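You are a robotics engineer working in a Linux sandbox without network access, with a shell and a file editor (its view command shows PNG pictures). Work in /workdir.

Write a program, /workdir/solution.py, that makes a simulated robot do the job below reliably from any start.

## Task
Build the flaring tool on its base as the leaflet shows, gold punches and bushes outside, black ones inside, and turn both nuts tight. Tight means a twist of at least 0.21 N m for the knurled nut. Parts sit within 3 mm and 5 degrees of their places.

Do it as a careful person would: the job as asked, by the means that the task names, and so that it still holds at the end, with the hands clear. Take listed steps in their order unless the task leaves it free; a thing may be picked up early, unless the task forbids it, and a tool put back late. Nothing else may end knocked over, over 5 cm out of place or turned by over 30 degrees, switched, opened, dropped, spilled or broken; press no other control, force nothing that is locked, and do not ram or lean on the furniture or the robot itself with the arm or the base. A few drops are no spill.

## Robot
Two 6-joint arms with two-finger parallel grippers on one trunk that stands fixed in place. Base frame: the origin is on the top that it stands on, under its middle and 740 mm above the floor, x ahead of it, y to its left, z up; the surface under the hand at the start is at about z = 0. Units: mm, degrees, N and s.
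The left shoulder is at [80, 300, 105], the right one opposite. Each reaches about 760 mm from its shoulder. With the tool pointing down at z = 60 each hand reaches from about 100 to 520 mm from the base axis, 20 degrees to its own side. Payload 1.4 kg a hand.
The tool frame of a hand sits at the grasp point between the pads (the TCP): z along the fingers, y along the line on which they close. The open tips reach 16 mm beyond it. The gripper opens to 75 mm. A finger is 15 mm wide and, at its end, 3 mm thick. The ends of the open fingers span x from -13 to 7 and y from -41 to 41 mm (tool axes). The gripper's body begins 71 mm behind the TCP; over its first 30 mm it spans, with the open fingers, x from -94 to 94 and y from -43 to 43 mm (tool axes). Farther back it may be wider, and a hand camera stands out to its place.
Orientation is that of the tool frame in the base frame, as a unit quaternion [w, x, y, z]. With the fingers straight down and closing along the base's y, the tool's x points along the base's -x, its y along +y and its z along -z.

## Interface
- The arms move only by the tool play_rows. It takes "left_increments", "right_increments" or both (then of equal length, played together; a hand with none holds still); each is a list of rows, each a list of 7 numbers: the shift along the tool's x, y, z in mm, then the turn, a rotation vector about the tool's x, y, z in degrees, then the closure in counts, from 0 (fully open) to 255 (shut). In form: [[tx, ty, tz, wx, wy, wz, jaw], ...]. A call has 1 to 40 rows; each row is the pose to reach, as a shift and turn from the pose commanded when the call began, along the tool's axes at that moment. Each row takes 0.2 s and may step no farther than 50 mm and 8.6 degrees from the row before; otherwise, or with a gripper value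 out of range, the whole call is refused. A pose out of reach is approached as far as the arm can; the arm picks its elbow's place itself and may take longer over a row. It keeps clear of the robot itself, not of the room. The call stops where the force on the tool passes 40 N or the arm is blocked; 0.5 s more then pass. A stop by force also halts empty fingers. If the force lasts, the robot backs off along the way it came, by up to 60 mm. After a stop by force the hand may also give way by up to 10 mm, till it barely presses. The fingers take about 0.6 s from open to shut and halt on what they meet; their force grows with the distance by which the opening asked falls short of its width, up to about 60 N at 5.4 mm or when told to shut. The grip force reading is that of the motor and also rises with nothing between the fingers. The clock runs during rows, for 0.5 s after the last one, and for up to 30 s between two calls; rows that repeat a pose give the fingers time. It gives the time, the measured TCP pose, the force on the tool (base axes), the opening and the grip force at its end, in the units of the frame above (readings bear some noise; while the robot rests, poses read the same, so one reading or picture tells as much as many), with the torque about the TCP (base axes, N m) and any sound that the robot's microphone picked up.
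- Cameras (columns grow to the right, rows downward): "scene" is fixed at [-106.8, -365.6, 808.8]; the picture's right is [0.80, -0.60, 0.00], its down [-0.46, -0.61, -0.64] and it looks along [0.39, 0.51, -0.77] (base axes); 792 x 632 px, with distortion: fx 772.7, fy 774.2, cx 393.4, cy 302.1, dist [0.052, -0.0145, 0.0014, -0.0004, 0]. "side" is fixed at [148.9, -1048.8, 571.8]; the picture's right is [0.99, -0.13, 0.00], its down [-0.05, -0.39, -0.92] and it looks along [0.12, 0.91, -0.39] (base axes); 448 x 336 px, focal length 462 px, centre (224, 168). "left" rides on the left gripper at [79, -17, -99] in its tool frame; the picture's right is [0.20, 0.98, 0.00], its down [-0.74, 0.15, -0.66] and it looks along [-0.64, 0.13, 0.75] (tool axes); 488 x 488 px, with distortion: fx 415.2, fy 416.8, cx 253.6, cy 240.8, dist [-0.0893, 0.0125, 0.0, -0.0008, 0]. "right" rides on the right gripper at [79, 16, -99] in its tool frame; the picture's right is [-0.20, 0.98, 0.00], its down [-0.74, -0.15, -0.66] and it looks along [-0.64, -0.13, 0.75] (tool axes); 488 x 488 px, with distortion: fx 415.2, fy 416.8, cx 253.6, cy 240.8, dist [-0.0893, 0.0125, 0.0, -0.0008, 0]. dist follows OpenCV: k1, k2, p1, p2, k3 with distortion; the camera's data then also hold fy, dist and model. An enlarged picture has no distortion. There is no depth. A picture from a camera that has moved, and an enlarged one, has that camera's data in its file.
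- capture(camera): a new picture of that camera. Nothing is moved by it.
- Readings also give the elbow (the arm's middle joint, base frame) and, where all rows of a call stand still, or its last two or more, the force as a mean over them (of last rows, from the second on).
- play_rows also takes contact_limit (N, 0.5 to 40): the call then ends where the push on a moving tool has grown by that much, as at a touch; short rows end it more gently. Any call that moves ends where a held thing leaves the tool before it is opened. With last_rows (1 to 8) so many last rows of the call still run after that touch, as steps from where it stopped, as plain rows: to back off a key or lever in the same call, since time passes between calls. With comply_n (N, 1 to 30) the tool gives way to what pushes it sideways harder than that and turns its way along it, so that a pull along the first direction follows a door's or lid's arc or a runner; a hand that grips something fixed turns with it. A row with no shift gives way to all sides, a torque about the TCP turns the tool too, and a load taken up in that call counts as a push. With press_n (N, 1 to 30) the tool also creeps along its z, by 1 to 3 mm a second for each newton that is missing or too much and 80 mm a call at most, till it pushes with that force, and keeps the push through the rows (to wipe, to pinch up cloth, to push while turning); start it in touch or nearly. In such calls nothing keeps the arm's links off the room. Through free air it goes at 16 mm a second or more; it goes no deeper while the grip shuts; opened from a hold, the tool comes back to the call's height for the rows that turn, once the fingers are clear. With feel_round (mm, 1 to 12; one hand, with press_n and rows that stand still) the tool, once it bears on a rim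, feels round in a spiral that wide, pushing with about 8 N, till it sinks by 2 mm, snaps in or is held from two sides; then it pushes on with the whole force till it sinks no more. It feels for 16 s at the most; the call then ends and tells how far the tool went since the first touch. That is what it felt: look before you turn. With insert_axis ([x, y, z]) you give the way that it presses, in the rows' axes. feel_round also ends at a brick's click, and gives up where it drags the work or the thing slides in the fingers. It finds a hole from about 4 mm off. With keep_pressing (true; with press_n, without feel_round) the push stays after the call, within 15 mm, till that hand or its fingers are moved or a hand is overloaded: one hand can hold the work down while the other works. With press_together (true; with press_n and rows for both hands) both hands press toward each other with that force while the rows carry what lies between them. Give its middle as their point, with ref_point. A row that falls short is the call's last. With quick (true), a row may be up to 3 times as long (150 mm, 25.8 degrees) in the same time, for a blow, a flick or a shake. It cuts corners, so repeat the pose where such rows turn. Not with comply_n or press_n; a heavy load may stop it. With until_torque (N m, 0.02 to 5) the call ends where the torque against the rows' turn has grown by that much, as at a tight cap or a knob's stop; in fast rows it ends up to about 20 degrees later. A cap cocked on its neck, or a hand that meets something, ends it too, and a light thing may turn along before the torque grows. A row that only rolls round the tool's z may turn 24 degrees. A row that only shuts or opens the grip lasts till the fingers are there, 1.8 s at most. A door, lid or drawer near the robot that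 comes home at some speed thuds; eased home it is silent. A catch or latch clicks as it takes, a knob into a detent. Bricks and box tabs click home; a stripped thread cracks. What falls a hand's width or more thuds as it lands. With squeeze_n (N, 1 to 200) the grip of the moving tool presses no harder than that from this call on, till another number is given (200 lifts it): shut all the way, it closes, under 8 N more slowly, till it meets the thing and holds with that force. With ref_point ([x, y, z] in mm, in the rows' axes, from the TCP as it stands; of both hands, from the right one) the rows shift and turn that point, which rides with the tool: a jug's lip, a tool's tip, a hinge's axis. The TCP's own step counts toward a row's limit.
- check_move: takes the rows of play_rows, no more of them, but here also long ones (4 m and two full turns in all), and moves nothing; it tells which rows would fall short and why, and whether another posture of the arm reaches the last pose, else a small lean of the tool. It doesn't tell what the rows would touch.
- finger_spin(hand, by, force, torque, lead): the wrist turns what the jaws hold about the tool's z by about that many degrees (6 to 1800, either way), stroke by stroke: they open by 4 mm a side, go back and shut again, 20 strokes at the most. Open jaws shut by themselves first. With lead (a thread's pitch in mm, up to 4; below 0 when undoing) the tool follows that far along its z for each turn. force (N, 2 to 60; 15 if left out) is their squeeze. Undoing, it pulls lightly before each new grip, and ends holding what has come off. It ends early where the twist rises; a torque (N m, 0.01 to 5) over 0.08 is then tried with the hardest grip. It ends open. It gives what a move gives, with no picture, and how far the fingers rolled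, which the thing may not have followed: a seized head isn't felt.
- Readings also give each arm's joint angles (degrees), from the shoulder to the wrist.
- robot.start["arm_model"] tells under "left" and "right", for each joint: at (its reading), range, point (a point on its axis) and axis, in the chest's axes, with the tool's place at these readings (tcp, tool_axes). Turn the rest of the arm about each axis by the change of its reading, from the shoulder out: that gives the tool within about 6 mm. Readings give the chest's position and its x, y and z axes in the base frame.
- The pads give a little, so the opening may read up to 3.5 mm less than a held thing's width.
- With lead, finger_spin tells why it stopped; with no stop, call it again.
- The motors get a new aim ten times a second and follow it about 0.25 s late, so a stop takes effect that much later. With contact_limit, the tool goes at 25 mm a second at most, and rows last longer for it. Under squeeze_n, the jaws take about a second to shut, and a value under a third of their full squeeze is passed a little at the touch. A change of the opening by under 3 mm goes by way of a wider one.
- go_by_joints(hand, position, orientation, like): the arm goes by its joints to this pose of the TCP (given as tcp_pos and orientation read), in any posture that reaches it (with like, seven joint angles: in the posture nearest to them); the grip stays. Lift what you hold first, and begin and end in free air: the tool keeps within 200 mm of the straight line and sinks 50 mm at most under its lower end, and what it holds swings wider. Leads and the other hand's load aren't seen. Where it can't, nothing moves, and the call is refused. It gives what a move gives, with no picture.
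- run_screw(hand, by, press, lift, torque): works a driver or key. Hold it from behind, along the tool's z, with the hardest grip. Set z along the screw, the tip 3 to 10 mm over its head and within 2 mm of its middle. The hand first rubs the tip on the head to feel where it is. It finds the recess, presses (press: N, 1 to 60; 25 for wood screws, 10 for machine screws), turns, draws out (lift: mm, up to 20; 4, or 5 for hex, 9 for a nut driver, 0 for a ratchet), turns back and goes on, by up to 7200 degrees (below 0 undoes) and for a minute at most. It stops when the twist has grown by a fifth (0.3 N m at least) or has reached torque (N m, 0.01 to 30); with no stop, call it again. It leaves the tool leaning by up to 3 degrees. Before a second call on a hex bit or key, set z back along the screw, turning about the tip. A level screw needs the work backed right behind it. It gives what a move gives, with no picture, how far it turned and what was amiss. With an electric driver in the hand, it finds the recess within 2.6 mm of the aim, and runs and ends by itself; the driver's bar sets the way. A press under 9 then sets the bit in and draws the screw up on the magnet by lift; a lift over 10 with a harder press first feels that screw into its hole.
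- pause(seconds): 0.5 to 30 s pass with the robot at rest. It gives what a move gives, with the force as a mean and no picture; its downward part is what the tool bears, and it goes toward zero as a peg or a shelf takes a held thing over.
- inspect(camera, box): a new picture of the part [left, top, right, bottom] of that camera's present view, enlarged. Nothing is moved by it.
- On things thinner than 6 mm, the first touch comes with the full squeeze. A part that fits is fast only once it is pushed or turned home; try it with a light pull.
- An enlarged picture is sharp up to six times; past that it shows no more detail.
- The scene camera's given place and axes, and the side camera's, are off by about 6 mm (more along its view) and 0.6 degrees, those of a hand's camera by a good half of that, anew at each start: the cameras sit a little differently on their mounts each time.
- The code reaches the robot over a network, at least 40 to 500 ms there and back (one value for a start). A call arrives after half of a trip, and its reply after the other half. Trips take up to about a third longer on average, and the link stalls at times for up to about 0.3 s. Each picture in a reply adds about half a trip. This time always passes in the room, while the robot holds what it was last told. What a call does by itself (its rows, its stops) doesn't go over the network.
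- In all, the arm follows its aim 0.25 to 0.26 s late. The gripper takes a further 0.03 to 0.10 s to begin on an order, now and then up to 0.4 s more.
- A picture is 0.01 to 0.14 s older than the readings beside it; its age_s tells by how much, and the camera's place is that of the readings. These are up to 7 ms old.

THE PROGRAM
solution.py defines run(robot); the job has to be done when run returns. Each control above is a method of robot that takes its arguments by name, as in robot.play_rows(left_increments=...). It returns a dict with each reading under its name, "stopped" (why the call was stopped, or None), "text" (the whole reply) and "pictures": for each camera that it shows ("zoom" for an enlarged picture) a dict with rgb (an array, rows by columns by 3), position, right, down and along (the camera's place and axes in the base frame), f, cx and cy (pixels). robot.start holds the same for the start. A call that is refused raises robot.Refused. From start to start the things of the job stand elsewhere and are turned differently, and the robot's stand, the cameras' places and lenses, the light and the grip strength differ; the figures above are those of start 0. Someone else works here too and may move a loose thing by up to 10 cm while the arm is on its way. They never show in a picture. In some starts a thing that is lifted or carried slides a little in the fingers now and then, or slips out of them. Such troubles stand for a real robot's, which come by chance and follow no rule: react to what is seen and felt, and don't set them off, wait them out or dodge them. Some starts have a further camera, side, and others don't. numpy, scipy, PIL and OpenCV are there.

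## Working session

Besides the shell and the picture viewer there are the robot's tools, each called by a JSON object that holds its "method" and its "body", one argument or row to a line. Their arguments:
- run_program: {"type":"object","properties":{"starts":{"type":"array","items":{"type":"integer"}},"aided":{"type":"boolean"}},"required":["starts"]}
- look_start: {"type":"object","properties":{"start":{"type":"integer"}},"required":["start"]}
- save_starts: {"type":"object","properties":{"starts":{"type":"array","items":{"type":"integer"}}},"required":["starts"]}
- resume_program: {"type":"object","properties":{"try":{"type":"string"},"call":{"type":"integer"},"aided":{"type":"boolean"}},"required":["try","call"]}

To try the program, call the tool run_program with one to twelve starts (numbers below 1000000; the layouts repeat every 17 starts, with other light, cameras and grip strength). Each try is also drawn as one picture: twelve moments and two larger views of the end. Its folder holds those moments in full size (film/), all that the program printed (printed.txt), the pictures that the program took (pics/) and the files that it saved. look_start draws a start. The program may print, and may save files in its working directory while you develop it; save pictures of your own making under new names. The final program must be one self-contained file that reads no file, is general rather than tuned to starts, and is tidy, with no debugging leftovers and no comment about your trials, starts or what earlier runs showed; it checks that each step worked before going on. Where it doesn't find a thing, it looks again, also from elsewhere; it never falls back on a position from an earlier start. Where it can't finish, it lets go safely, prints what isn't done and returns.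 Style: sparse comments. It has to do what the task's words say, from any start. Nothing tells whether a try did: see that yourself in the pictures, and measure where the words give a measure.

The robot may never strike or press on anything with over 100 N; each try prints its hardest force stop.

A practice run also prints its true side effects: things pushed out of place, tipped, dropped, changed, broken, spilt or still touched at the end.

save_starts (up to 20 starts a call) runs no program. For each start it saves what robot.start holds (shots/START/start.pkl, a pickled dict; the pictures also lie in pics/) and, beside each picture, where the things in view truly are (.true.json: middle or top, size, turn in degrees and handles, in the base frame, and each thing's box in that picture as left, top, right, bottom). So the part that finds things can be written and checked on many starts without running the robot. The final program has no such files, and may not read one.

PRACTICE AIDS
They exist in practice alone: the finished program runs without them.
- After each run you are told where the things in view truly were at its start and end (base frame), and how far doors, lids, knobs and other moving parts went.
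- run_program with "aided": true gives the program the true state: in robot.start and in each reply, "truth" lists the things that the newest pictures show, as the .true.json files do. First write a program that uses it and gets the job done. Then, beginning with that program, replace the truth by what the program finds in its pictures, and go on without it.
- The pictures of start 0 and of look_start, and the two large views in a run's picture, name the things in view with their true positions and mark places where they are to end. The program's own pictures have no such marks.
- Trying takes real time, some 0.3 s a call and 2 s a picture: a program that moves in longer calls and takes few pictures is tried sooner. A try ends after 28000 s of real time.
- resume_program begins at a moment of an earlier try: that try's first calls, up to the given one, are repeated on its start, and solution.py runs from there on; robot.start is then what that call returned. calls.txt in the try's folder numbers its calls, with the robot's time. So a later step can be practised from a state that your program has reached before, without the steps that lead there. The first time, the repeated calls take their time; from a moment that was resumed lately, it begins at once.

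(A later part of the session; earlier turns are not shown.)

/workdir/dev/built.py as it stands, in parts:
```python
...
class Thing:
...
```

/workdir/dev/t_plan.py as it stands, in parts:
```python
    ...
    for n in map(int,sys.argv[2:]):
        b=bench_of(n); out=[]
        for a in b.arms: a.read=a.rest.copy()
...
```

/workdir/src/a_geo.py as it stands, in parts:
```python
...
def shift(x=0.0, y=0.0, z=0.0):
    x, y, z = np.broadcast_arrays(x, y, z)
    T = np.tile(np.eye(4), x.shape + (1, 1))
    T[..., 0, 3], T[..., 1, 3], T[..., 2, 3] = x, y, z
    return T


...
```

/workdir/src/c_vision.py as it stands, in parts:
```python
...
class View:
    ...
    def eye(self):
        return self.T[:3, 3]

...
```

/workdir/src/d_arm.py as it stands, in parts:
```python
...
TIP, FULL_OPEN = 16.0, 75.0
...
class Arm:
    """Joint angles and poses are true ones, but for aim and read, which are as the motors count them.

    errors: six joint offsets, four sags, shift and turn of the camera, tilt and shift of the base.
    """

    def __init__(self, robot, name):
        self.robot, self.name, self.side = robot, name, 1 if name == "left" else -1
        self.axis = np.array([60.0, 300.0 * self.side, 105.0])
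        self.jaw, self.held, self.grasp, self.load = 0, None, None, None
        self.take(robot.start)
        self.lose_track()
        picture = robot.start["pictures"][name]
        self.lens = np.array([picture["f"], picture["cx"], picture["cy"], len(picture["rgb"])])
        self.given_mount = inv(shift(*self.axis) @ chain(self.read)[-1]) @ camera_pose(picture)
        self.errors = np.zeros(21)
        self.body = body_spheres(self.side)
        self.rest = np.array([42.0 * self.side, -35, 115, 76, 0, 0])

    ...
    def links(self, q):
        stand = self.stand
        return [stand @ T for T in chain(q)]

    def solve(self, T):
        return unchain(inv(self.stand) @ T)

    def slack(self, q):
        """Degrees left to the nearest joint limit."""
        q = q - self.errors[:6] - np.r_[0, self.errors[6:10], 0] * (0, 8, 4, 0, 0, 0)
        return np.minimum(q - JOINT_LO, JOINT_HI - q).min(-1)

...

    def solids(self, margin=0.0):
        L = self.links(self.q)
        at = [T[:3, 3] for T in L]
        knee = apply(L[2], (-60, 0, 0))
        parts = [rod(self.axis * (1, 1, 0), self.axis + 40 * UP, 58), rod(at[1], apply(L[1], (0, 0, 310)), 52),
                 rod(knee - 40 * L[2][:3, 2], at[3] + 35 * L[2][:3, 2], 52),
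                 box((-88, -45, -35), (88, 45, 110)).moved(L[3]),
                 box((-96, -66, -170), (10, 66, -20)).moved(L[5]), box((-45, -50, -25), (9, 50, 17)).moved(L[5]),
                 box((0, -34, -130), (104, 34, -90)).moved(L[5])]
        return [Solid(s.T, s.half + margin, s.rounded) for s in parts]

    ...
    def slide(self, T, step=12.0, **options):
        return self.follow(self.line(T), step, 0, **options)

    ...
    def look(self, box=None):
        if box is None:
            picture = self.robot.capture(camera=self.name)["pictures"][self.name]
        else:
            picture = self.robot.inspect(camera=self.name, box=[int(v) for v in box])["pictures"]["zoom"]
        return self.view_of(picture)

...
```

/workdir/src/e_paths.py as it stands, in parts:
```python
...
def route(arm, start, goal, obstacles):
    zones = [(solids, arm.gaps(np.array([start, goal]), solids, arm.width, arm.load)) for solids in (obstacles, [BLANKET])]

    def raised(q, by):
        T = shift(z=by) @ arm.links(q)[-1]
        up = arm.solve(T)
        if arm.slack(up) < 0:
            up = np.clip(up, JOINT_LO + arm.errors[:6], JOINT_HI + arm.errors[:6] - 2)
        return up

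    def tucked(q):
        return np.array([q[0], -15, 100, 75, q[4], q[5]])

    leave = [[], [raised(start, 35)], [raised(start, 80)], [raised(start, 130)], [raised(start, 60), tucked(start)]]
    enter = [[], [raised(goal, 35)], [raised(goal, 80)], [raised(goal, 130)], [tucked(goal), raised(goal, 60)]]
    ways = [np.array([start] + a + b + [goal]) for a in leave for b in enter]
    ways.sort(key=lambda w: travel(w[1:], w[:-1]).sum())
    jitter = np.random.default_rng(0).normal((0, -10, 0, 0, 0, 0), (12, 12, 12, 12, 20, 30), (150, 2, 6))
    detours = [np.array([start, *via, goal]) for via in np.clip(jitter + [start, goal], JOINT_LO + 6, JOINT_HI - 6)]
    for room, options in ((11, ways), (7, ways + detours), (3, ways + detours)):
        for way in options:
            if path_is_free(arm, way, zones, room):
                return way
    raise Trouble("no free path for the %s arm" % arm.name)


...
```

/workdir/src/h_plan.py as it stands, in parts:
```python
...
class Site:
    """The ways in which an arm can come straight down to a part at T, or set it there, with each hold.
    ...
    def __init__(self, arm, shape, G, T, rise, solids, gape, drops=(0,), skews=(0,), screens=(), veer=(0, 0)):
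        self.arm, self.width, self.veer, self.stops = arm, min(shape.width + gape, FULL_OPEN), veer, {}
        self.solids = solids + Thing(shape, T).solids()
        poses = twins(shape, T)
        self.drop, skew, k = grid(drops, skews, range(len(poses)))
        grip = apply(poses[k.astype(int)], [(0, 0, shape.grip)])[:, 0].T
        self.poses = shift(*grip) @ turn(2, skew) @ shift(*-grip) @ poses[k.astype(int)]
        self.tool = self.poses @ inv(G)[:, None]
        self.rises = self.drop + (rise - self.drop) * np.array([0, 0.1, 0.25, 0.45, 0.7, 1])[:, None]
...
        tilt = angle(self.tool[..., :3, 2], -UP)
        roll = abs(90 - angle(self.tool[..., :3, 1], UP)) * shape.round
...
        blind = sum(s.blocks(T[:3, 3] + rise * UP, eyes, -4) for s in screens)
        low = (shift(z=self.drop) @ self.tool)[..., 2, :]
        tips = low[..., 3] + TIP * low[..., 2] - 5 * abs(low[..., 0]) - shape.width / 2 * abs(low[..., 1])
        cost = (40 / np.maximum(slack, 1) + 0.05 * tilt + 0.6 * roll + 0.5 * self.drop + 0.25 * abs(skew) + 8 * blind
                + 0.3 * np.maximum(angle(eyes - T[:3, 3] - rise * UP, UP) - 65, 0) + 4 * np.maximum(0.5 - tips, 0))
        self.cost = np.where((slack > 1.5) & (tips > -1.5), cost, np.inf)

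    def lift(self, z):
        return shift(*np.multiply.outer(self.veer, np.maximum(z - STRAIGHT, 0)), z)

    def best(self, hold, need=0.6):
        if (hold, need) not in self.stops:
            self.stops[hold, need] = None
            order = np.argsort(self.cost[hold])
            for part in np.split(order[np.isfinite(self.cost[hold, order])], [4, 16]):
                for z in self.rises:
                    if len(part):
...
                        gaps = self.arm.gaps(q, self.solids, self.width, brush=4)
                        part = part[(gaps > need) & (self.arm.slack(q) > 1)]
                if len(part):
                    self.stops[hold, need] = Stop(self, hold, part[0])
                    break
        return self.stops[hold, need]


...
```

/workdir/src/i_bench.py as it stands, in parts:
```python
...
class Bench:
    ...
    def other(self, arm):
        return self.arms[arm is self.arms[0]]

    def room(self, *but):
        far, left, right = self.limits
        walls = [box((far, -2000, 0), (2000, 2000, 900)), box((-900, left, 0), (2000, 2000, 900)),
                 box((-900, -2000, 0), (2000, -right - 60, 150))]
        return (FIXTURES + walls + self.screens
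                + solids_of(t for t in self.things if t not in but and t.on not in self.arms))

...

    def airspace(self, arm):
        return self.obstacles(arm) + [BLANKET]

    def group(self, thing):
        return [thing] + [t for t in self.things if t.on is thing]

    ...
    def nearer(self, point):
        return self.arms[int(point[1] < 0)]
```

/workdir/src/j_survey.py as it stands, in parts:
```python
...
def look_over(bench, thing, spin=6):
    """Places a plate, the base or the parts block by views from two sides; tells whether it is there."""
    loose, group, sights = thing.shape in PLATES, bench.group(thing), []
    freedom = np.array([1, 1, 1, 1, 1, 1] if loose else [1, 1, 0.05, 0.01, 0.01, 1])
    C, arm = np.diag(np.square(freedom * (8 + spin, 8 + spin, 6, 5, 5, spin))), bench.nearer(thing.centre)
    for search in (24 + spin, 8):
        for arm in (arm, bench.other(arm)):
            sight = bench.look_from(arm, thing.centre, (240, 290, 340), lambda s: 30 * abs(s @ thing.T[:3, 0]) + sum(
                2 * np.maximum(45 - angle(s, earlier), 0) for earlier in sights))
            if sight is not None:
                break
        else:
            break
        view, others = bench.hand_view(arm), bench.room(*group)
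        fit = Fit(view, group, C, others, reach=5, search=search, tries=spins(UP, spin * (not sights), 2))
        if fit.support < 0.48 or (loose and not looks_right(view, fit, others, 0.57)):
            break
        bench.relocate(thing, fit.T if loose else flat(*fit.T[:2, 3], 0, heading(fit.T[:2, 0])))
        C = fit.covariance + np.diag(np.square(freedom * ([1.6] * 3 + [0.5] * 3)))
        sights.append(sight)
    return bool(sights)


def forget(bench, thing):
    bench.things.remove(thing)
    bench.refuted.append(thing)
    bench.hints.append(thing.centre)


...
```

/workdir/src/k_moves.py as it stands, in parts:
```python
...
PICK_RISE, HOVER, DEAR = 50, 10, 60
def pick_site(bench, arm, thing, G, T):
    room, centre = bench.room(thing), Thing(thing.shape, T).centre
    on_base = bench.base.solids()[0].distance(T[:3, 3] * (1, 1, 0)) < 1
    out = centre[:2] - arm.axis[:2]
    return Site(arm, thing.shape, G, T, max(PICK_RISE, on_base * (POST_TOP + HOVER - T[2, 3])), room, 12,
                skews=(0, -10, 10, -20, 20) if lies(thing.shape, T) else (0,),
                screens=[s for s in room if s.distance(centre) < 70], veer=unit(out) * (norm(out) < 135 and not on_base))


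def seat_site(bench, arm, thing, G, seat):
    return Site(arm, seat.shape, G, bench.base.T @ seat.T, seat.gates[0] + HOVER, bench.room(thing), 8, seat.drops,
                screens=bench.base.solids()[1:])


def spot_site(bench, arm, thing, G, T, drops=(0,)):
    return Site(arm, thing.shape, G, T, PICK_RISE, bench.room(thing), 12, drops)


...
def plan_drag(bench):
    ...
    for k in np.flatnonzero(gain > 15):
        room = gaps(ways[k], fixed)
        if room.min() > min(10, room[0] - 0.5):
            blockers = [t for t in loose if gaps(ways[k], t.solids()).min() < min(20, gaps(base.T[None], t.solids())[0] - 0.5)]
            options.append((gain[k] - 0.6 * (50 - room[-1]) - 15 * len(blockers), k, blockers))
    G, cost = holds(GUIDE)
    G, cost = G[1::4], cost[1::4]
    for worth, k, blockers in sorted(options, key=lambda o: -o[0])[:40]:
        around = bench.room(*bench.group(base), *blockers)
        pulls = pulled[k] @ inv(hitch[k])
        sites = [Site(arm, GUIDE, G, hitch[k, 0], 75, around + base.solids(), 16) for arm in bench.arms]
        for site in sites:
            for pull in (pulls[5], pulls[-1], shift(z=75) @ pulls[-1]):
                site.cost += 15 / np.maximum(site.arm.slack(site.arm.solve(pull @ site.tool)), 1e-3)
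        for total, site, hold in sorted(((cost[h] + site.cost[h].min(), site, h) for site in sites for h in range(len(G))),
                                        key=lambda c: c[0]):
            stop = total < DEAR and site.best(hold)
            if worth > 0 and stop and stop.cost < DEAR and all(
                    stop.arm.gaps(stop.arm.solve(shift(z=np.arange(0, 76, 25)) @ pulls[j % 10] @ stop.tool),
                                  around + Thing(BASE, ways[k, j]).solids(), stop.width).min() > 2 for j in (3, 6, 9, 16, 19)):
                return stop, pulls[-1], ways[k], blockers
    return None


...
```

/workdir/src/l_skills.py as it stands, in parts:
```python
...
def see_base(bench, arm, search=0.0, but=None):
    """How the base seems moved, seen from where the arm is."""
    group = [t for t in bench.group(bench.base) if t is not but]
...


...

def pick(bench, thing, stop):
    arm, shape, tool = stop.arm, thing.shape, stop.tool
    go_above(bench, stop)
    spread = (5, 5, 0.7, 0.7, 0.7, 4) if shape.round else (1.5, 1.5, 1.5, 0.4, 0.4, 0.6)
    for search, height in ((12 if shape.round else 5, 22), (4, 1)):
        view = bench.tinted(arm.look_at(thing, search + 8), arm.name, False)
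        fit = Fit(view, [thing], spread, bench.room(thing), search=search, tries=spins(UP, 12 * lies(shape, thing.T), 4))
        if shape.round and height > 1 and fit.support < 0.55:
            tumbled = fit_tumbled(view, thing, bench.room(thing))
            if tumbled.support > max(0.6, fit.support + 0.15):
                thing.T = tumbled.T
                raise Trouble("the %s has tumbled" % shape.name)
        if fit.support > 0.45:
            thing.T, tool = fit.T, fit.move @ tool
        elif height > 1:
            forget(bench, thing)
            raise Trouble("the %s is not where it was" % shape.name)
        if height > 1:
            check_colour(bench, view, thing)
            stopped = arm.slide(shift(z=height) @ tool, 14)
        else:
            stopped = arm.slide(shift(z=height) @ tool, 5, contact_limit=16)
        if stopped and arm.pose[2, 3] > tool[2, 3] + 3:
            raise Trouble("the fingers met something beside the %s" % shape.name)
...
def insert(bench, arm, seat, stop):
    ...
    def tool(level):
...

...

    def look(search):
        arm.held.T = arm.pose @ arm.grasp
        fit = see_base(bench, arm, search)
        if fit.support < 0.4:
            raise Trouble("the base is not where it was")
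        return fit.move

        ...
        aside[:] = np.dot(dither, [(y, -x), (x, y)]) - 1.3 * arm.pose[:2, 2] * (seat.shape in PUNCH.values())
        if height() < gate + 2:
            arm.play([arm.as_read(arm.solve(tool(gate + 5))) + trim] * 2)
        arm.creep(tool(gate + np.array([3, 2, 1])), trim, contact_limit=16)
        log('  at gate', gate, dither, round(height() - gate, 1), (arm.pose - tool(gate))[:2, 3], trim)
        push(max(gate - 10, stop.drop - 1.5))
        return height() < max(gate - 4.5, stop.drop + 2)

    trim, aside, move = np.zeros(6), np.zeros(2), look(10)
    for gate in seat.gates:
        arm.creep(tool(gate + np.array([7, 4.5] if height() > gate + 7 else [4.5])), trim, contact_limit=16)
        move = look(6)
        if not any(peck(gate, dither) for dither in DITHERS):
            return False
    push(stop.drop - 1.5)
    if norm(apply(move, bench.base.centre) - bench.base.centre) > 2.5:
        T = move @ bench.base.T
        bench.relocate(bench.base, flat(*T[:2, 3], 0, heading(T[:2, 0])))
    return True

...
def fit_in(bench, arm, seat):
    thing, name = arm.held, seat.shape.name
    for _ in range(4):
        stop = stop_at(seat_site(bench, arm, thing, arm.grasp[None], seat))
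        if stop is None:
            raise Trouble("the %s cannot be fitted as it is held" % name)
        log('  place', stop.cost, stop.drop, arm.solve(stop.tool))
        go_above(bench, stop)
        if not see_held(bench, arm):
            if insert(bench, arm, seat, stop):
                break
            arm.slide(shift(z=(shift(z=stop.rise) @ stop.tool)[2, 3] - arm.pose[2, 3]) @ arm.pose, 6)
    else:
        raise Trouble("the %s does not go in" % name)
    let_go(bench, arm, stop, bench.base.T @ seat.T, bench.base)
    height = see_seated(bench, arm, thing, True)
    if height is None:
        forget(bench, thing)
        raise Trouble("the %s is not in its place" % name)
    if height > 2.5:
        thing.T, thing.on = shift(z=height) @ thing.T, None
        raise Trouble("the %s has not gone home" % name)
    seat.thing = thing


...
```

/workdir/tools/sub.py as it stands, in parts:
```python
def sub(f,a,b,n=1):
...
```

View /workdir/viz/m.png

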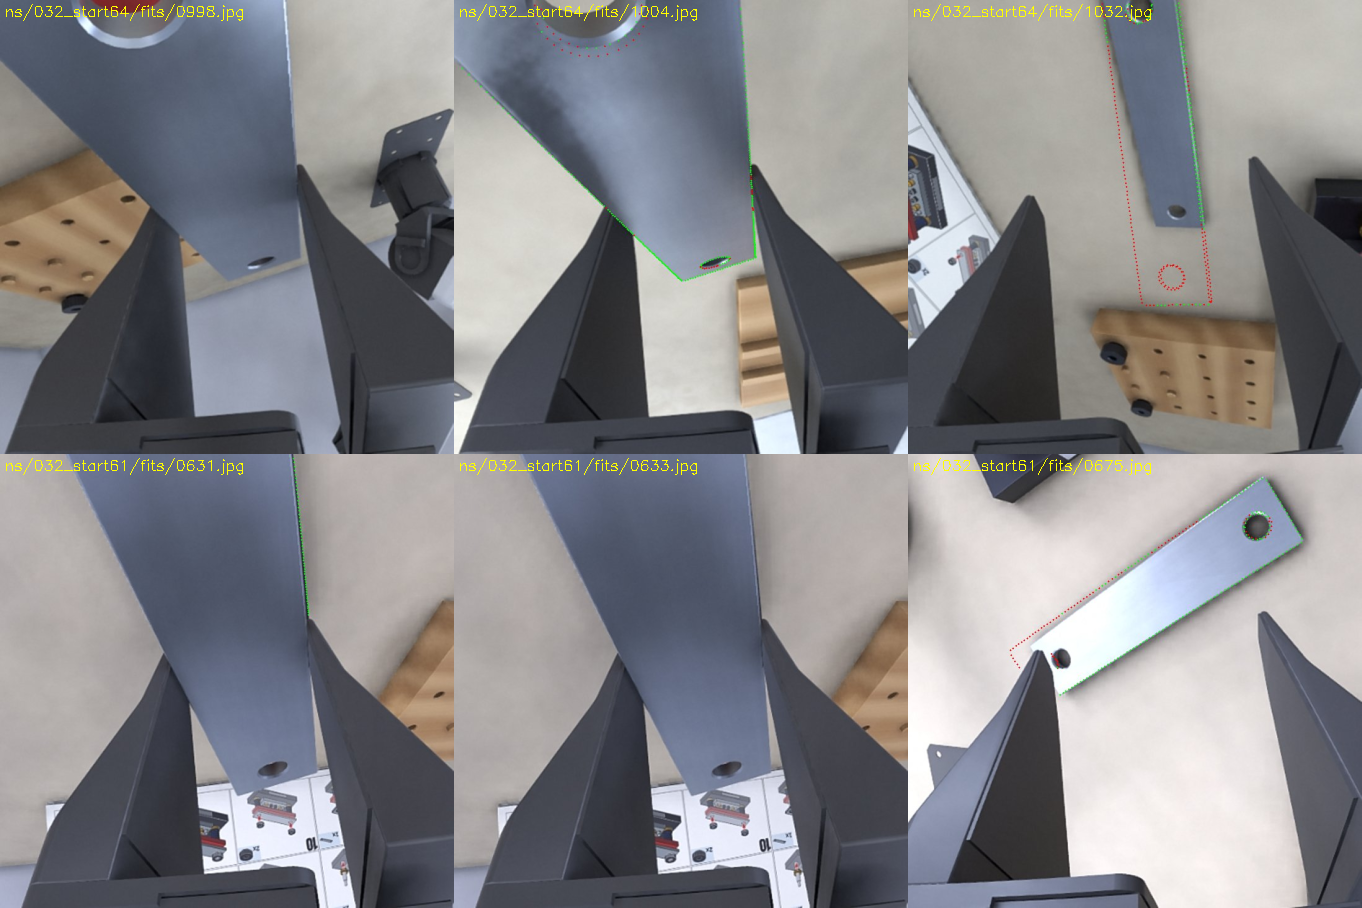

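```bash
cd /workdir; PYTHONPATH=tools python3 - <<'E'
from sub import sub
sub('src/d_arm.py','''    def solids(self, margin=0.0):
        L = self.links(self.q)''','''    def solids(self, margin=0.0, parked=False):
        L = self.links(self.rest if parked else self.q)''')
sub('src/d_arm.py','''        self.jaw, self.held, self.grasp, self.load = 0, None, None, None
''','''        self.jaw, self.held, self.grasp, self.load, self.failures = 0, None, None, None, []
''')
sub('src/d_arm.py','''    errors: six joint offsets, four sags, shift and turn of the camera, tilt and shift of the base.
''','''    errors: six joint offsets, four sags, shift and turn of the camera, tilt and shift of the base.
    failures: poses of the tool at which a step went wrong.
''')
sub('src/i_bench.py','''    def airspace(self, arm):''','''    def workspace(self, arm, *but):
        return self.room(*but) + self.other(arm).solids(30, parked=True)

    def airspace(self, arm):''')
sub('src/h_plan.py','''        self.arm, self.width, self.veer, self.stops = arm, min(shape.width + gape, FULL_OPEN), veer, {}
        self.solids = solids + Thing(shape, T).solids()
''','''        self.arm, self.width, self.veer, self.stops = arm, min(shape.width + gape, FULL_OPEN), veer, {}
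        self.checks = [(solids + Thing(shape, T).solids(), self.width), (solids, shape.width - 2)]
''')
sub('src/h_plan.py','''                for z in self.rises:
                    if len(part):
                        q = self.arm.solve(self.lift(z[part]) @ self.tool[hold, part])
                        gaps = self.arm.gaps(q, self.solids, self.width, brush=4)
                        part = part[(gaps > need) & (self.arm.slack(q) > 1)]
''','''                for (solids, width), z in itertools.product(self.checks, self.rises):
                    if len(part):
                        q = self.arm.solve(self.lift(z[part]) @ self.tool[hold, part])
                        part = part[(self.arm.gaps(q, solids, width, brush=4) > need) & (self.arm.slack(q) > 1)]
''')
sub('src/h_plan.py','''        self.cost = np.where(''','''        for failure in arm.failures:
            d = self.tool - failure
            cost = cost + 30 * np.exp(-(d[..., :3, 3] ** 2).sum(-1) / 150 - (d[..., :3, :3] ** 2).sum((-1, -2)) / 0.4)
        self.cost = np.where(''')
sub('src/k_moves.py','''    room, centre = bench.room(thing), Thing(thing.shape, T).centre''','''    room, centre = bench.workspace(arm, thing), Thing(thing.shape, T).centre''')
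sub('src/k_moves.py','''seat.gates[0] + HOVER, bench.room(thing), 8, seat.drops,
                screens=bench.base.solids()[1:])''','''seat.gates[0] + HOVER, bench.workspace(arm, thing), 8,
                seat.drops, screens=bench.base.solids()[1:])''')
sub('src/k_moves.py','''PICK_RISE, bench.room(thing), 12, drops)''','''PICK_RISE, bench.workspace(arm, thing), 12, drops)''')
sub('src/k_moves.py','''        around = bench.room(*bench.group(base), *blockers)
''','''        around = {arm: bench.workspace(arm, *bench.group(base), *blockers) for arm in bench.arms}
''')
sub('src/k_moves.py','''sites = [Site(arm, GUIDE, G, hitch[k, 0], 75, around + base.solids(), 16) for arm in bench.arms]''','''sites = [Site(arm, GUIDE, G, hitch[k, 0], 75, around[arm] + base.solids()[:1], 16) for arm in bench.arms]''')
sub('src/k_moves.py','''            if worth > 0 and stop and stop.cost < DEAR and all(
                    stop.arm.gaps(stop.arm.solve(shift(z=np.arange(0, 76, 25)) @ pulls[j % 10] @ stop.tool),
                                  around + Thing(BASE, ways[k, j]).solids(), stop.width).min() > 2 for j in (3, 6, 9, 16, 19)):
''','''            if worth > 0 and stop and stop.cost < DEAR and all(
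                    stop.arm.gaps(stop.arm.solve(shift(z=np.arange(0, 76, 15)) @ pulls[j % 10] @ stop.tool),
                                  around[stop.arm] + Thing(BASE, ways[k, j]).solids(), stop.width).min() > 2
                    for j in (0, 3, 6, 9, 16, 19)):
''')
sub('src/e_paths.py','((11, ways), (7, ways + detours), (3, ways + detours))','((11, ways), (7, ways + detours), (3, ways + detours), (0, ways + detours))')
sub('src/j_survey.py','''    freedom = np.array([1, 1, 1, 1, 1, 1] if loose else [1, 1, 0.05, 0.01, 0.01, 1])
    C, arm = np.diag(np.square(freedom * (8 + spin, 8 + spin, 6, 5, 5, spin))), bench.nearer(thing.centre)
''','''    C = np.diag(np.square([8 + spin, 8 + spin, *((6, 5, 5) if loose else (2, 0.5, 0.5)), spin]))
    arm = bench.nearer(thing.centre)
''')
sub('src/j_survey.py','np.diag(np.square(freedom * ([1.6] * 3 + [0.5] * 3)))','np.diag(np.square([1.6] * 3 + [0.5] * 3))')
sub('src/l_skills.py','''        elif height > 1:
            forget(bench, thing)''','''        elif height > 1 or (fit.support < 0.2 and fit.count > 80):
            forget(bench, thing)''')
sub('src/l_skills.py','''    def look(search):
        arm.held.T = arm.pose @ arm.grasp
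        fit = see_base(bench, arm, search)
        if fit.support < 0.4:
''','''    def look(search, before):
        arm.held.T = arm.pose @ arm.grasp
        fit = see_base(bench, arm, search)
        if fit.count < 25:
            return before
        if fit.support < 0.4:
''')
sub('src/l_skills.py','np.zeros(2), look(10)','np.zeros(2), look(10, np.eye(4))')
sub('src/l_skills.py','move = look(6)','move = look(6, move)')
sub('src/l_skills.py','''                break
            arm.slide(shift(z=(shift(z=stop.rise)''','''                break
            arm.failures.append(stop.tool)
            arm.slide(shift(z=(shift(z=stop.rise)''')
sub('src/m_main.py','''    pick(bench, thing, stop)
''','''    stop.arm.failures.append(stop.tool)
    pick(bench, thing, stop)
    stop.arm.failures.pop()
''')
E
sed -i 's/b=bench_of(n); out=\[\]/b=bench_of(n); out=[]\n        for a in b.arms: a.failures=[]/' dev/t_plan.py
time tools/par.sh t_plan.py all 0 1 2 3 4 5 6 7 8 9 10 11 12 13 14 15 16 | cut -c1-900
```

```text
0 drag l lean -25 (263,106,148)>(195,102,177) 86>0 awk 0 t0 l240 l205 do:L0/2/2 do:L0/3/2 dipl:R-10/3/5 blbu:L-10/2/2 blbu:L-10/2/2 gobu:L-10/2/3 gobu:L-10/2/2 co:L15/3/11 co:L-15/2/14 sp:L-25/2/3 sp:L-25/3/4 pupl:L20/5/4 blpu:L60/7/10 gopu:L60/3/10 blpu:L55/15/8 gopu:L65/14/11 bapl:R30/8/5 nu:L-20/2/3 nu:L-25/2/3
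1 clear die plate 8 clear black punch 13 clear gold punch 12 drag r lean -20 (474,-115,59)>(202,-89,-13) 707>26 awk 26 t21 r245 r240 do:L0/2/2 do:L0/2/3 dipl:R-10/2/4 blbu:L-10/2/2 blbu:L-15/2/2 gobu:L-10/2/2 gobu:L-10/2/5 co:L-15/2/13 co:L-20/2/14 sp:L-20/3/3 sp:L-30/2/3 pupl:R10/3/6 blpu:L-70/3/14 gopu:L50/8/7 gopu:L-80/9/19 blpu:L-85/9/23 bapl:R-5/3/5 nu:L-25/3/3 nu:L-25/2/3
2 clear gold punch 13 clear gold punch 12 drag l lean -20 (377,119,90)>(205,59,14) 248>0 awk 0 t10 l240 l235 do:L0/3/2 do:L10/4/2 dipl:R-10/2/4 blbu:L-10/2/2 blbu:L-10/2/2 gobu:L-10/2/2 gobu:L-10/2/3 co:L15/3/11 co:L20/3/6 sp:L-20/3/3 sp:L-25/2/3 pupl:R-20/5/4 gopu:L55/8/9 t9 blpu:R35/16/5 gopu:R-80/8/19 [blpu:L-120/16 (632,434,55)>(255,-50,-30) t3] blpu:R-65/4/12 bapl:R-7/14/6 nu:L-10/4/4 nu:L-20/3/3
3 clear punch plate 8 drag l lean -20 (433,155,74)>(216,-1,29) 419>53 drag l lean -20 (216,-1,29)>(218,12,42) 53>0 awk 0 t11 r245 l240 do:L0/2/2 do:L0/2/2 dipl:R-10/2/4 blbu:L0/2/2 blbu:L0/2/4 gobu:L0/2/2 gobu:L0/2/2 co:L15/3/8 co:L15/3/4 sp:L-20/2/3 sp:L-20/2/3 pupl:L5/2/6 blpu:R60/3/10 gopu:L50/8/10 blpu:L-50/11/9 gopu:L-70/9/16 bapl:R-15/3/3 nu:L-10/2/4 nu:L-10/3/3
4 drag r lean -15 (430,-171,-2)>(195,-100,-19) 458>30 awk 30 t0 r245 r245 do:L15/4/3 do:L5/2/4 [bapl:R0/2 (408,-386,85)>(355,-125,90) t7] [bapl:R0/2 (355,-125,90)>(405,-150,119) t11] [bapl:R0/2 (405,-150,119)>(380,-100,119) t14] [bapl:R0/2 (380,-100,119)>(405,-150,119) t14] [bapl:R0/2 (405,-150,119)>(405,-175,29) t11] [blbu:L-10/2 (247,53,1)>(305,425,0) t9] [gopu:R70/2 (446,-46,-104)>(130,75,-59) t18] [bapl:R-5/2 (405,-175,29)>(405,-200,0) t9] [gopu:R70/2 (130,75,-59)>(405,-75,180) t10] [gopu:R70/2 (405,-75,180)>(405,-100,150) t14] [blbu:L-10/2 (245,105,1)>(405,425,0) t8] [nu:L-10/3 (403,57,1)>(455,325,0) t10] [bapl:R-5/2 (405,-200,0)>(405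,-200,0) t10] [gopu:R70/2 (405,-100,150)>(405,-100,180) t13] LOOP blbu:L-10/2/2 blbu:L-15/2/2 gobu:L-10/2/2 gobu:L10/3/6 co:R20/7/7 co:L20/3/9 sp:L-20/2/3 sp:L-30/2/3 pupl:R-11/2/3 gopu:L50/8/7 gopu:R50/10/7 blpu:L-75/4/16 blpu:R-50/13/9 bapl:R-5/2/5 nu
5 drag r lean -20 (272,43,176)>(160,-42,-139) 144>25 awk 25 t1 l240 r245 do:L0/2/2 do:L-40/3/3 dipl:R-10/2/4 blbu:L0/2/2 blbu:L-5/2/2 gobu:L0/2/2 gobu:L0/2/2 co:L15/3/4 co:L15/3/9 sp:L-20/2/3 sp:L-20/2/3 pupl:R-10/2/3 gopu:L-50/8/7 t9 [blpu:L-95/2 (141,108,-134)>(330,50,-59) t15] blpu:R-50/6/9 [blpu:L85/4 (227,184,140)>(355,75,-120) t16] blpu:R60/3/10 [gopu:L65/2 (564,274,-153)>(405,450,119) t8] gopu:L-55/6/10 bapl:R-10/4/3 nu:L-10/4/3 nu:L-15/2/3
6 drag r lean -20 (312,92,77)>(263,36,52) 111>4 awk 4 t0 r240 l235 do:L0/3/2 do:L0/4/2 dipl:R-15/4/4 blbu:L-10/2/2 blbu:L-5/2/2 gobu:L-10/2/3 gobu:L-5/2/2 co:L15/3/5 co:L20/3/4 sp:L-20/2/3 sp:L-20/2/3 pupl:R-15/3/3 blpu:L45/10/7 blpu:R55/5/10 gopu:R-65/4/12 gopu:R60/15/10 bapl:R-15/3/3 nu:L-10/2/4 nu:L-10/3/3
7 clear gold punch 14 drag l lean -25 (457,50,97)>(211,41,-171) 643>35 awk 35 t7 l95 l240 do:L0/5/2 do:L0/2/2 dipl:R-10/3/4 blbu:L-10/2/2 blbu:L-10/2/2 gobu:L-10/2/3 gobu:L-10/2/2 co:L15/3/9 co:L-20/2/13 sp:L-25/2/3 sp:L-25/2/3 pupl:R-15/3/3 blpu:L50/8/8 gopu:L55/15/9 [blpu:L-100/8 (474,209,42)>(230,-75,0) t13] blpu:R-65/4/12 [gopu:L110/27 (157,379,-168)>(205,-75,0) t9] gopu:R-65/4/13 bapl:R-15/4/3 nu:L-20/2/3 nu:L-25/2/3
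8 clear die plate 9 drag r lean -30 (494,-76,104)>(234,-73,-172) 863>72 drag r lean -15 (234,-73,-172)>(185,-79,-172) 72>9 awk 9 t10 r240 r235 do:L5/3/4 do:L0/3/3 dipl:R-10/3/4 blbu:L-15/2/2 blbu:L-15/2/3 gobu:L-15/2/4 gobu:L-10/2/3 co:L-20/2/13 co:L-20/3/13 sp:L-30/3/3 sp:L-25/3/3 pupl:R-15/3/4 blpu:L-50/7/9 gopu:L-70/5/15 gopu:R-70/5/16 blpu:L-55/16/10 bapl:R20/3/4 nu:L-30/3/3 nu:L-20/3/3
9 clear die plate 9 drag l lean -20 (391,208,93)>(215,20,39) 197>0 awk 0 t10 l240 l240 do:L5/5/3 do:L0/3/2 dipl:R-10/2/4 blbu:L-10/2/2 blbu:L-10/2/2 gobu:L-10/2/2 gobu:L-10/2/2 co:L15/3/9 co:L15/3/4 sp:L-20/2/3 sp:L-20/2/3 pupl:R-15/3/3 blpu:L-20/3/4 gopu:L50/10/11 t10 gopu:L-50/13/7 blpu:L-75/3/21 bapl:R-15/3/3 nu:L-10/3/4 nu:L-20/2/3
10 drag l lean -20 (359,113,49)>(215,70,13) 194>0 awk 0 t1 l245 l235 do:L0/2/2 do:L0/2/2 dipl:R-10/2/4 blbu:L-5/2/2 blbu:L-5/2/2 gobu:L-5/2/2 gobu:L0/2/2 co:L15/3/10 co:L15/3/6 sp:L-20/2/3 sp:L-20/2/3 pupl:L-15/3/4 gopu:L45/9/7 gopu:L50/9/7 blpu:L-50/14/8 [blpu:L80/32 (537,425,124)>(254,-50,180) t15] blpu:L-55/6/11 bapl:R10/4/5 nu:L-10/3/3 nu:L-20/2/3
11 clear die plate 8 clear black punch 12 drag r lean -25 (478,-100,106)>(207,-61,-179) 759>31 awk 31 t24 r235 r240 do:L0/2/3 do:L5/4/2 dipl:R-10/2/4 blbu:L-10/2/2 blbu:L-10/2/2 gobu:L-10/2/3 gobu:L-10/2/2 co:L-15/2/13 co:L-20/2/13 sp:L-25/2/3 sp:L-20/2/3 pupl:R20/3/5 blpu:R50/7/7 gopu:L-50/8/8 gopu:L-55/12/10 blpu:R-70/6/19 bapl:R0/3/4 nu:L-25/2/3 nu:L-10/3/4
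12 clear dowel 5 drag l lean -25 (463,-45,102)>(195,55,167) 695>36 awk 36 t10 l240 l240 do:R0/2/2 do:L0/2/2 dipl:R-25/10/6 blbu:L-5/2/2 blbu:L-5/2/2 gobu:L-5/2/3 gobu:L-5/2/2 co:L-15/2/13 co:L-15/2/13 sp:L-20/2/3 sp:L-20/2/3 pupl:R10/2/7 gopu:L60/4/10 blpu:L60/11/10 gopu:L-75/8/22 blpu:L-65/22/13 bapl:R10/3/6 nu:L-10/3/3 nu:L-10/3/3
13 clear punch plate 8 drag r lean -25 (518,-135,93)>(275,-174,2) 903>142 clear punch plate 8 drag r lean -20 (275,-174,2)>(181,-24,-62) 142>11 awk 11 t18 l245 r240 do:L0/6/2 do:L-40/3/4 dipl:R-5/2/2 blbu:L-10/2/2 blbu:L-10/2/2 gobu:L-5/2/2 gobu:L-10/2/5 co:L-15/2/13 co:L-20/2/13 sp:L-20/3/3 sp:L-25/2/3 pupl:L-15/2/3 gopu:L60/4/10 gopu:L60/9/10 blpu:L-80/12/21 [blpu:L-110/7 (490,31,27)>(305,0,-59) t13] blpu:R-50/6/9 bapl:R-31/9/5 nu:L-20/3/3 nu:L-25/2/3
14 awk 0 t0 l240 l240 do:L0/2/2 do:L0/2/2 dipl:R-10/2/4 blbu:L0/2/2 blbu:L0/2/3 gobu:L0/2/2 gobu:L0/2/2 co:L15/3/8 co:L15/3/4 sp:L-20/2/3 sp:L-20/2/3 pupl:R-15/2/3 gopu:L-75/5/18 blpu:L-80/7/23 [blpu:L70/16 (625,371,-110)>(330,450,150) t10] blpu:L-50/6/9 [gopu:L85/7 (550,353,-73)>(355,450,150) t14] gopu:L-50/7/9 bapl:R-20/4/3 nu:L-10/3/3 nu:L-10/3/3
15 clear punch plate 8 clear die plate 7 drag l lean -20 (454,166,-85)>(249,-3,-148) 506>94 drag l lean -20 (249,-3,-148)>(244,16,-125) 94>0 awk 0 t27 l235 r240 do:L0/2/2 do:L0/2/2 dipl:R-10/2/4 blbu:L10/5/4 gobu:L0/3/2 gobu:L0/3/2 [blbu:L20/9 (158,296,-5)>(155,50,0) t17] blbu:L-5/2/5 co:L15/3/4 co:L15/3/7 sp:L-20/2/3 sp:L-20/2/3 pupl:L10/2/5 blpu:L-50/8/9 blpu:R60/3/10 gopu:L-50/9/9 gopu:L-50/13/9 bapl:R-30/11/3 nu:L-10/2/3 nu:L-10/2/4
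16 drag l lean -25 (262,56,14)>(256,72,37) 77>0 awk 0 t0 l240 l240 do:L-40/5/4 do:L0/2/2 dipl:R-10/2/4 blbu:L-10/2/2 blbu:L-10/2/2 gobu:L-10/2/2 gobu:L-10/2/2 co:L20/3/5 co:L20/4/4 sp:L-25/3/3 sp:L-25/3/3 pupl:R-20/4/3 blpu:L45/12/8 t9 gopu:L-70/4/15 blpu:L-55/14/10 gopu:L-80/22/23 bapl:R-25/5/3 nu:L-20/3/3 nu:L-25/3/3
real	6m57.545s
user	13m7.041s
sys	0m12.449s
```

```bash
cd /workdir; ls; wc -l src/*.py; nproc; grep -n "workspace" -r src | head -30
```

```text
benches
dev
old
pics
runs
shots
solution.py
src
start0
tools
viz
   141 src/a_geo.py
   137 src/b_shapes.py
   217 src/c_vision.py
   320 src/d_arm.py
    69 src/e_paths.py
    86 src/f_calib.py
   259 src/g_find.py
    98 src/h_plan.py
   135 src/i_bench.py
   200 src/j_survey.py
   202 src/k_moves.py
   336 src/l_skills.py
   158 src/m_main.py
  2358 total
2
src/i_bench.py:34:    def workspace(self, arm, *but):
src/k_moves.py:33:    room, centre = bench.workspace(arm, thing), Thing(thing.shape, T).centre
src/k_moves.py:42:    return Site(arm, seat.shape, G, bench.base.T @ seat.T, seat.gates[0] + HOVER, bench.workspace(arm, thing), 8,
src/k_moves.py:47:    return Site(arm, thing.shape, G, T, PICK_RISE, bench.workspace(arm, thing), 12, drops)
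src/k_moves.py:173:        around = {arm: bench.workspace(arm, *bench.group(base), *blockers) for arm in bench.arms}
```

```bash
cd /workdir; cat src/h_plan.py; cat src/i_bench.py
```

```text
from g_find import *


# ---------------------------------------------------------------- choosing holds

STRAIGHT = 20


def holds(shape, upright=True):
    """Poses that a part may have in the tool frame, and a cost for each."""
    if shape.round:
        most = 70 if upright else 135
        lean, depth, offset, roll = grid(np.arange(-most, most + 1, 5), (3, 7, 11, 13), [0], [0])
    else:
        lean, depth, offset, roll = grid(np.arange(-40, 41, 5), (7, 10.5, 13, 14.5), (-30, -15, 0, 15, 30),
                                         (-10, -5, 0, 5, 10))
    G = shift(z=depth) @ turn(1, lean) @ turn(0, roll) @ DOWN @ shift(-offset, 0, -shape.grip)
    return G, 0.4 * depth + 4 * np.maximum(depth - 12, 0) + 0.012 * offset ** 2 + 2.5 * abs(roll) + 0.05 * abs(lean)


def twins(shape, T):
    """Poses in which a part looks the same and the jaws could close on it about level."""
    if not shape.round:
        return T @ turn(2, [0, 180])
    if not lies(shape, T):
        return T @ turn(2, np.arange(0, 360, 15))
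    out = T @ turn(2, heading(T[2, :2]) + (np.arange(-30, 31, 5) + [[0], [180]]).ravel())
    return np.concatenate([out, out @ shift(z=shape.hi[2]) @ DOWN]) if shape in (DOWEL, SPRING, COLLAR) else out


class Site:
    """The ways in which an arm can come straight down to a part at T, or set it there, with each hold.

    The way down starts rise above T; its upper part may veer aside. The jaws may open at any of the heights
    in drops, or close askew by any of the angles in skews, which swings the part into line.
    """

    def __init__(self, arm, shape, G, T, rise, solids, gape, drops=(0,), skews=(0,), screens=(), veer=(0, 0)):
        self.arm, self.width, self.veer, self.stops = arm, min(shape.width + gape, FULL_OPEN), veer, {}
        self.checks = [(solids + Thing(shape, T).solids(), self.width), (solids, shape.width - 2)]
        poses = twins(shape, T)
        self.drop, skew, k = grid(drops, skews, range(len(poses)))
        grip = apply(poses[k.astype(int)], [(0, 0, shape.grip)])[:, 0].T
        self.poses = shift(*grip) @ turn(2, skew) @ shift(*-grip) @ poses[k.astype(int)]
        self.tool = self.poses @ inv(G)[:, None]
        self.rises = self.drop + (rise - self.drop) * np.array([0, 0.1, 0.25, 0.45, 0.7, 1])[:, None]
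        slack = np.minimum(*[arm.slack(arm.solve(self.lift(z) @ self.tool)) for z in self.rises[[0, -1]]])
        tilt = angle(self.tool[..., :3, 2], -UP)
        roll = abs(90 - angle(self.tool[..., :3, 1], UP)) * shape.round
        eyes = (self.lift(rise) @ self.tool @ arm.mount)[..., :3, 3]
        blind = sum(s.blocks(T[:3, 3] + rise * UP, eyes, -4) for s in screens)
        low = (shift(z=self.drop) @ self.tool)[..., 2, :]
        tips = low[..., 3] + TIP * low[..., 2] - 5 * abs(low[..., 0]) - shape.width / 2 * abs(low[..., 1])
        cost = (40 / np.maximum(slack, 1) + 0.05 * tilt + 0.6 * roll + 0.5 * self.drop + 0.25 * abs(skew) + 8 * blind
                + 0.3 * np.maximum(angle(eyes - T[:3, 3] - rise * UP, UP) - 65, 0) + 4 * np.maximum(0.5 - tips, 0))
        for failure in arm.failures:
            d = self.tool - failure
            cost = cost + 30 * np.exp(-(d[..., :3, 3] ** 2).sum(-1) / 150 - (d[..., :3, :3] ** 2).sum((-1, -2)) / 0.4)
        self.cost = np.where((slack > 1.5) & (tips > -1.5), cost, np.inf)

    def lift(self, z):
        return shift(*np.multiply.outer(self.veer, np.maximum(z - STRAIGHT, 0)), z)

    def best(self, hold, need=0.6):
        if (hold, need) not in self.stops:
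            self.stops[hold, need] = None
            order = np.argsort(self.cost[hold])
            for part in np.split(order[np.isfinite(self.cost[hold, order])], [4, 16]):
                for (solids, width), z in itertools.product(self.checks, self.rises):
                    if len(part):
                        q = self.arm.solve(self.lift(z[part]) @ self.tool[hold, part])
                        part = part[(self.arm.gaps(q, solids, width, brush=4) > need) & (self.arm.slack(q) > 1)]
                if len(part):
                    self.stops[hold, need] = Stop(self, hold, part[0])
                    break
        return self.stops[hold, need]


class Stop:
    def __init__(self, site, hold, k):
        self.arm, self.cost, self.width, self.drop = site.arm, site.cost[hold, k], site.width, site.drop[k]
        self.part, self.tool, self.rise = site.poses[k], site.tool[hold, k], site.rises[-1, k]
        self.lift = site.lift(self.rise)


def best_pair(sites, hold_cost):
    """The cheapest hold that serves one of these pairs of sites: its cost, and the stop at the first site."""
    limit, best = np.inf, (np.inf, None)
    for pick, place in sites:
        bound = hold_cost + pick.cost.min(1) + place.cost.min(1)
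        for hold in np.argsort(bound):
            if bound[hold] >= limit:
                break
            if pick.best(hold) and place.best(hold):
                cost = hold_cost[hold] + pick.best(hold).cost + place.best(hold).cost
                if cost < best[0]:
                    limit, best = cost - 2, (cost, pick.best(hold))
    return best
from h_plan import *


# ---------------------------------------------------------------- what is known of the table

FIXTURES = ([rod((0, 0, 0), (0, 0, 110), 58), rod((0, 0, 60), (-170, 0, 560), 30)]
            + [box((20, y - 105, 0), (100, y + 105, 5)) for y in (-300, 300)])
FOLDS = [(-33, 120, 70), (-15, 120, 58), (-35, 110, 80), (5, 88, 80), (22, 70, 80), (38, 45, 80)]


class Bench:
    def __init__(self, robot):
        self.robot = robot
        self.arms = [Arm(robot, "left"), Arm(robot, "right")]
        self.scene_pose = camera_pose(robot.start["pictures"]["scene"])
        self.things, self.base, self.board, self.leaflet = [], None, None, None
        self.screens, self.limits = [box((120, -900, 0), (900, 900, 112))], [680, 520, 520]
        self.white, self.refuted, self.hints = {}, [], []
        self.rng, self.setbacks, self.surveyed = np.random.default_rng(0), 0, False

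    def other(self, arm):
        return self.arms[arm is self.arms[0]]

    def room(self, *but):
        far, left, right = self.limits
        walls = [box((far, -2000, 0), (2000, 2000, 900)), box((-900, left, 0), (2000, 2000, 900)),
                 box((-900, -2000, 0), (2000, -right - 60, 150))]
        return (FIXTURES + walls + self.screens
                + solids_of(t for t in self.things if t not in but and t.on not in self.arms))

    def obstacles(self, arm):
        return self.room() + self.other(arm).solids(30)

    def workspace(self, arm, *but):
        return self.room(*but) + self.other(arm).solids(30, parked=True)

    def airspace(self, arm):
        return self.obstacles(arm) + [BLANKET]

    def group(self, thing):
        return [thing] + [t for t in self.things if t.on is thing]

    def loose(self, shape=None):
        return [t for t in self.things if t.shape in ([shape] if shape else PINS + PLATES) and t.on in (None, self.board)]

    def relocate(self, thing, T):
        move = T @ inv(thing.T)
        for t in self.group(thing):
            t.T = move @ t.T

    def go(self, arm, q, hold=1):
        stopped = arm.cruise(route(arm, arm.q, q, self.obstacles(arm)), self.obstacles(arm), hold)
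        if stopped:
            raise Trouble("the %s arm was stopped: %s" % (arm.name, stopped))
        if arm.held is None:
            arm.resync()

    def park(self, arm):
        if travel(arm.q, arm.rest) > 6:
            self.go(arm, arm.rest)

    def unveil(self, P):
        """Folds both arms so that they hide few of these points from the scene camera."""
        for arm in self.arms:
            read, ranked, solids = arm.read, [], self.room() + self.other(arm).solids(40)
            for yaw, fold in itertools.product(range(-75, 91, 15), FOLDS):
                arm.read = np.array([yaw * arm.side, *fold, 0, 0.0])
                if arm.gaps(arm.read[None], solids, FULL_OPEN)[0] > 10:
                    veiled = hidden(P, self.scene_pose[:3, 3], arm.solids(10)).sum()
                    ranked.append((veiled + 0.03 * travel(arm.read, arm.rest), list(arm.read)))
            arm.read = read
            if ranked and travel(arm.q, min(ranked)[1]) > 6:
                self.go(arm, np.array(min(ranked)[1]))

    def on_table(self, P):
        """Which points are where a part could be."""
        far, left, right = np.array(self.limits) - 15
        ok = (P[..., 0] < far) & (P[..., 1] < left) & (P[..., 1] > -right)
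        for s in FIXTURES:
            ok &= s.distance(P * (1, 1, 0)) > 5
        if self.leaflet:
            x, y, _ = np.moveaxis(apply(LEAFLET_SLANT @ inv(self.leaflet.T), P), -1, 0)
            ok &= (x < 10) | (abs(y) > 220)
        return ok

    def scene_view(self, box=None):
        if box is None:
            picture = self.robot.capture(camera="scene")["pictures"]["scene"]
        else:
            picture = self.robot.inspect(camera="scene", box=[int(v) for v in box])["pictures"]["zoom"]
        view = View(picture, self.scene_pose)
        bodies = [Solid(s.T, s.half + 8, s.rounded) for s in FIXTURES] + self.arms[0].solids(10) + self.arms[1].solids(10)
        view.paint([s.corners() for s in bodies], view.mask)
        return self.tinted(view, "scene", box is None)

    def hand_view(self, arm):
        view = arm.look()
        view.paint([s.corners() for s in FIXTURES + self.other(arm).solids() + arm.solids()[:1]], view.mask)
        return self.tinted(view, arm.name, True)

    def tinted(self, view, camera, whole):
        """Notes the table's colour in this camera."""
        if whole:
            uv = np.int32(grid(np.arange(4, view.size[0], 6), np.arange(4, view.size[1], 6)).T)
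            x, y, _ = view.ground(uv).T
            bare = (view.mask | view.cover(self.things))[uv[:, 1], uv[:, 0]] == 0
            uv = uv[bare & (x > 60) & (x < self.limits[0] - 100) & (y < self.limits[1]) & (-y < self.limits[2] - 100)]
            if len(uv) > 200:
                self.white[camera] = np.median(view.rgb[uv[:, 1], uv[:, 0]], 0)
        view.white = self.white.get(camera, np.median(view.rgb, (0, 1)))
        return view

    def widen(self, view):
        """Moves the walls out as far as bare table is seen."""
        out, table = np.arange(500, 860, 10), colour_map(view, "table")
        for k, across in enumerate((np.arange(-500, 500, 20), np.arange(100, 700, 15), np.arange(100, 700, 15))):
            a, b = np.meshgrid(out * (1, 1, -1)[k], across, indexing="ij")
            seen = sample(view, table, np.stack([a, b, 0 * a] if k == 0 else [b, a, 0 * a], -1)).sum(1) > 6
            self.limits[k] = int(max([self.limits[k], *(out[seen] - 15)]))

    def look_from(self, arm, point, distances, prefer=lambda sight: 0):
        """Takes an arm to where its camera has a clear view of a point; gives the line of sight, or None."""
        q, eyes, slant = viewpoints(arm, point, distances)
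        cost = (2 * np.maximum(slant - 35, 0) + 0.15 * travel(q, arm.q) + prefer(unit(eyes - point))
                + 0.1 * norm(eyes - point, axis=1))
        cost += 100 * np.any([s.blocks(point, eyes) for s in self.room() if s.distance(point) > 8], 0)
        self.park(self.other(arm))
        k = first_free(arm, q, cost, self.airspace(arm), FULL_OPEN)
        if k is not None:
            arm.jaw = 0
            self.go(arm, q[k], hold=3)
            return unit(eyes[k] - point)

    def nearer(self, point):
        return self.arms[int(point[1] < 0)]
```

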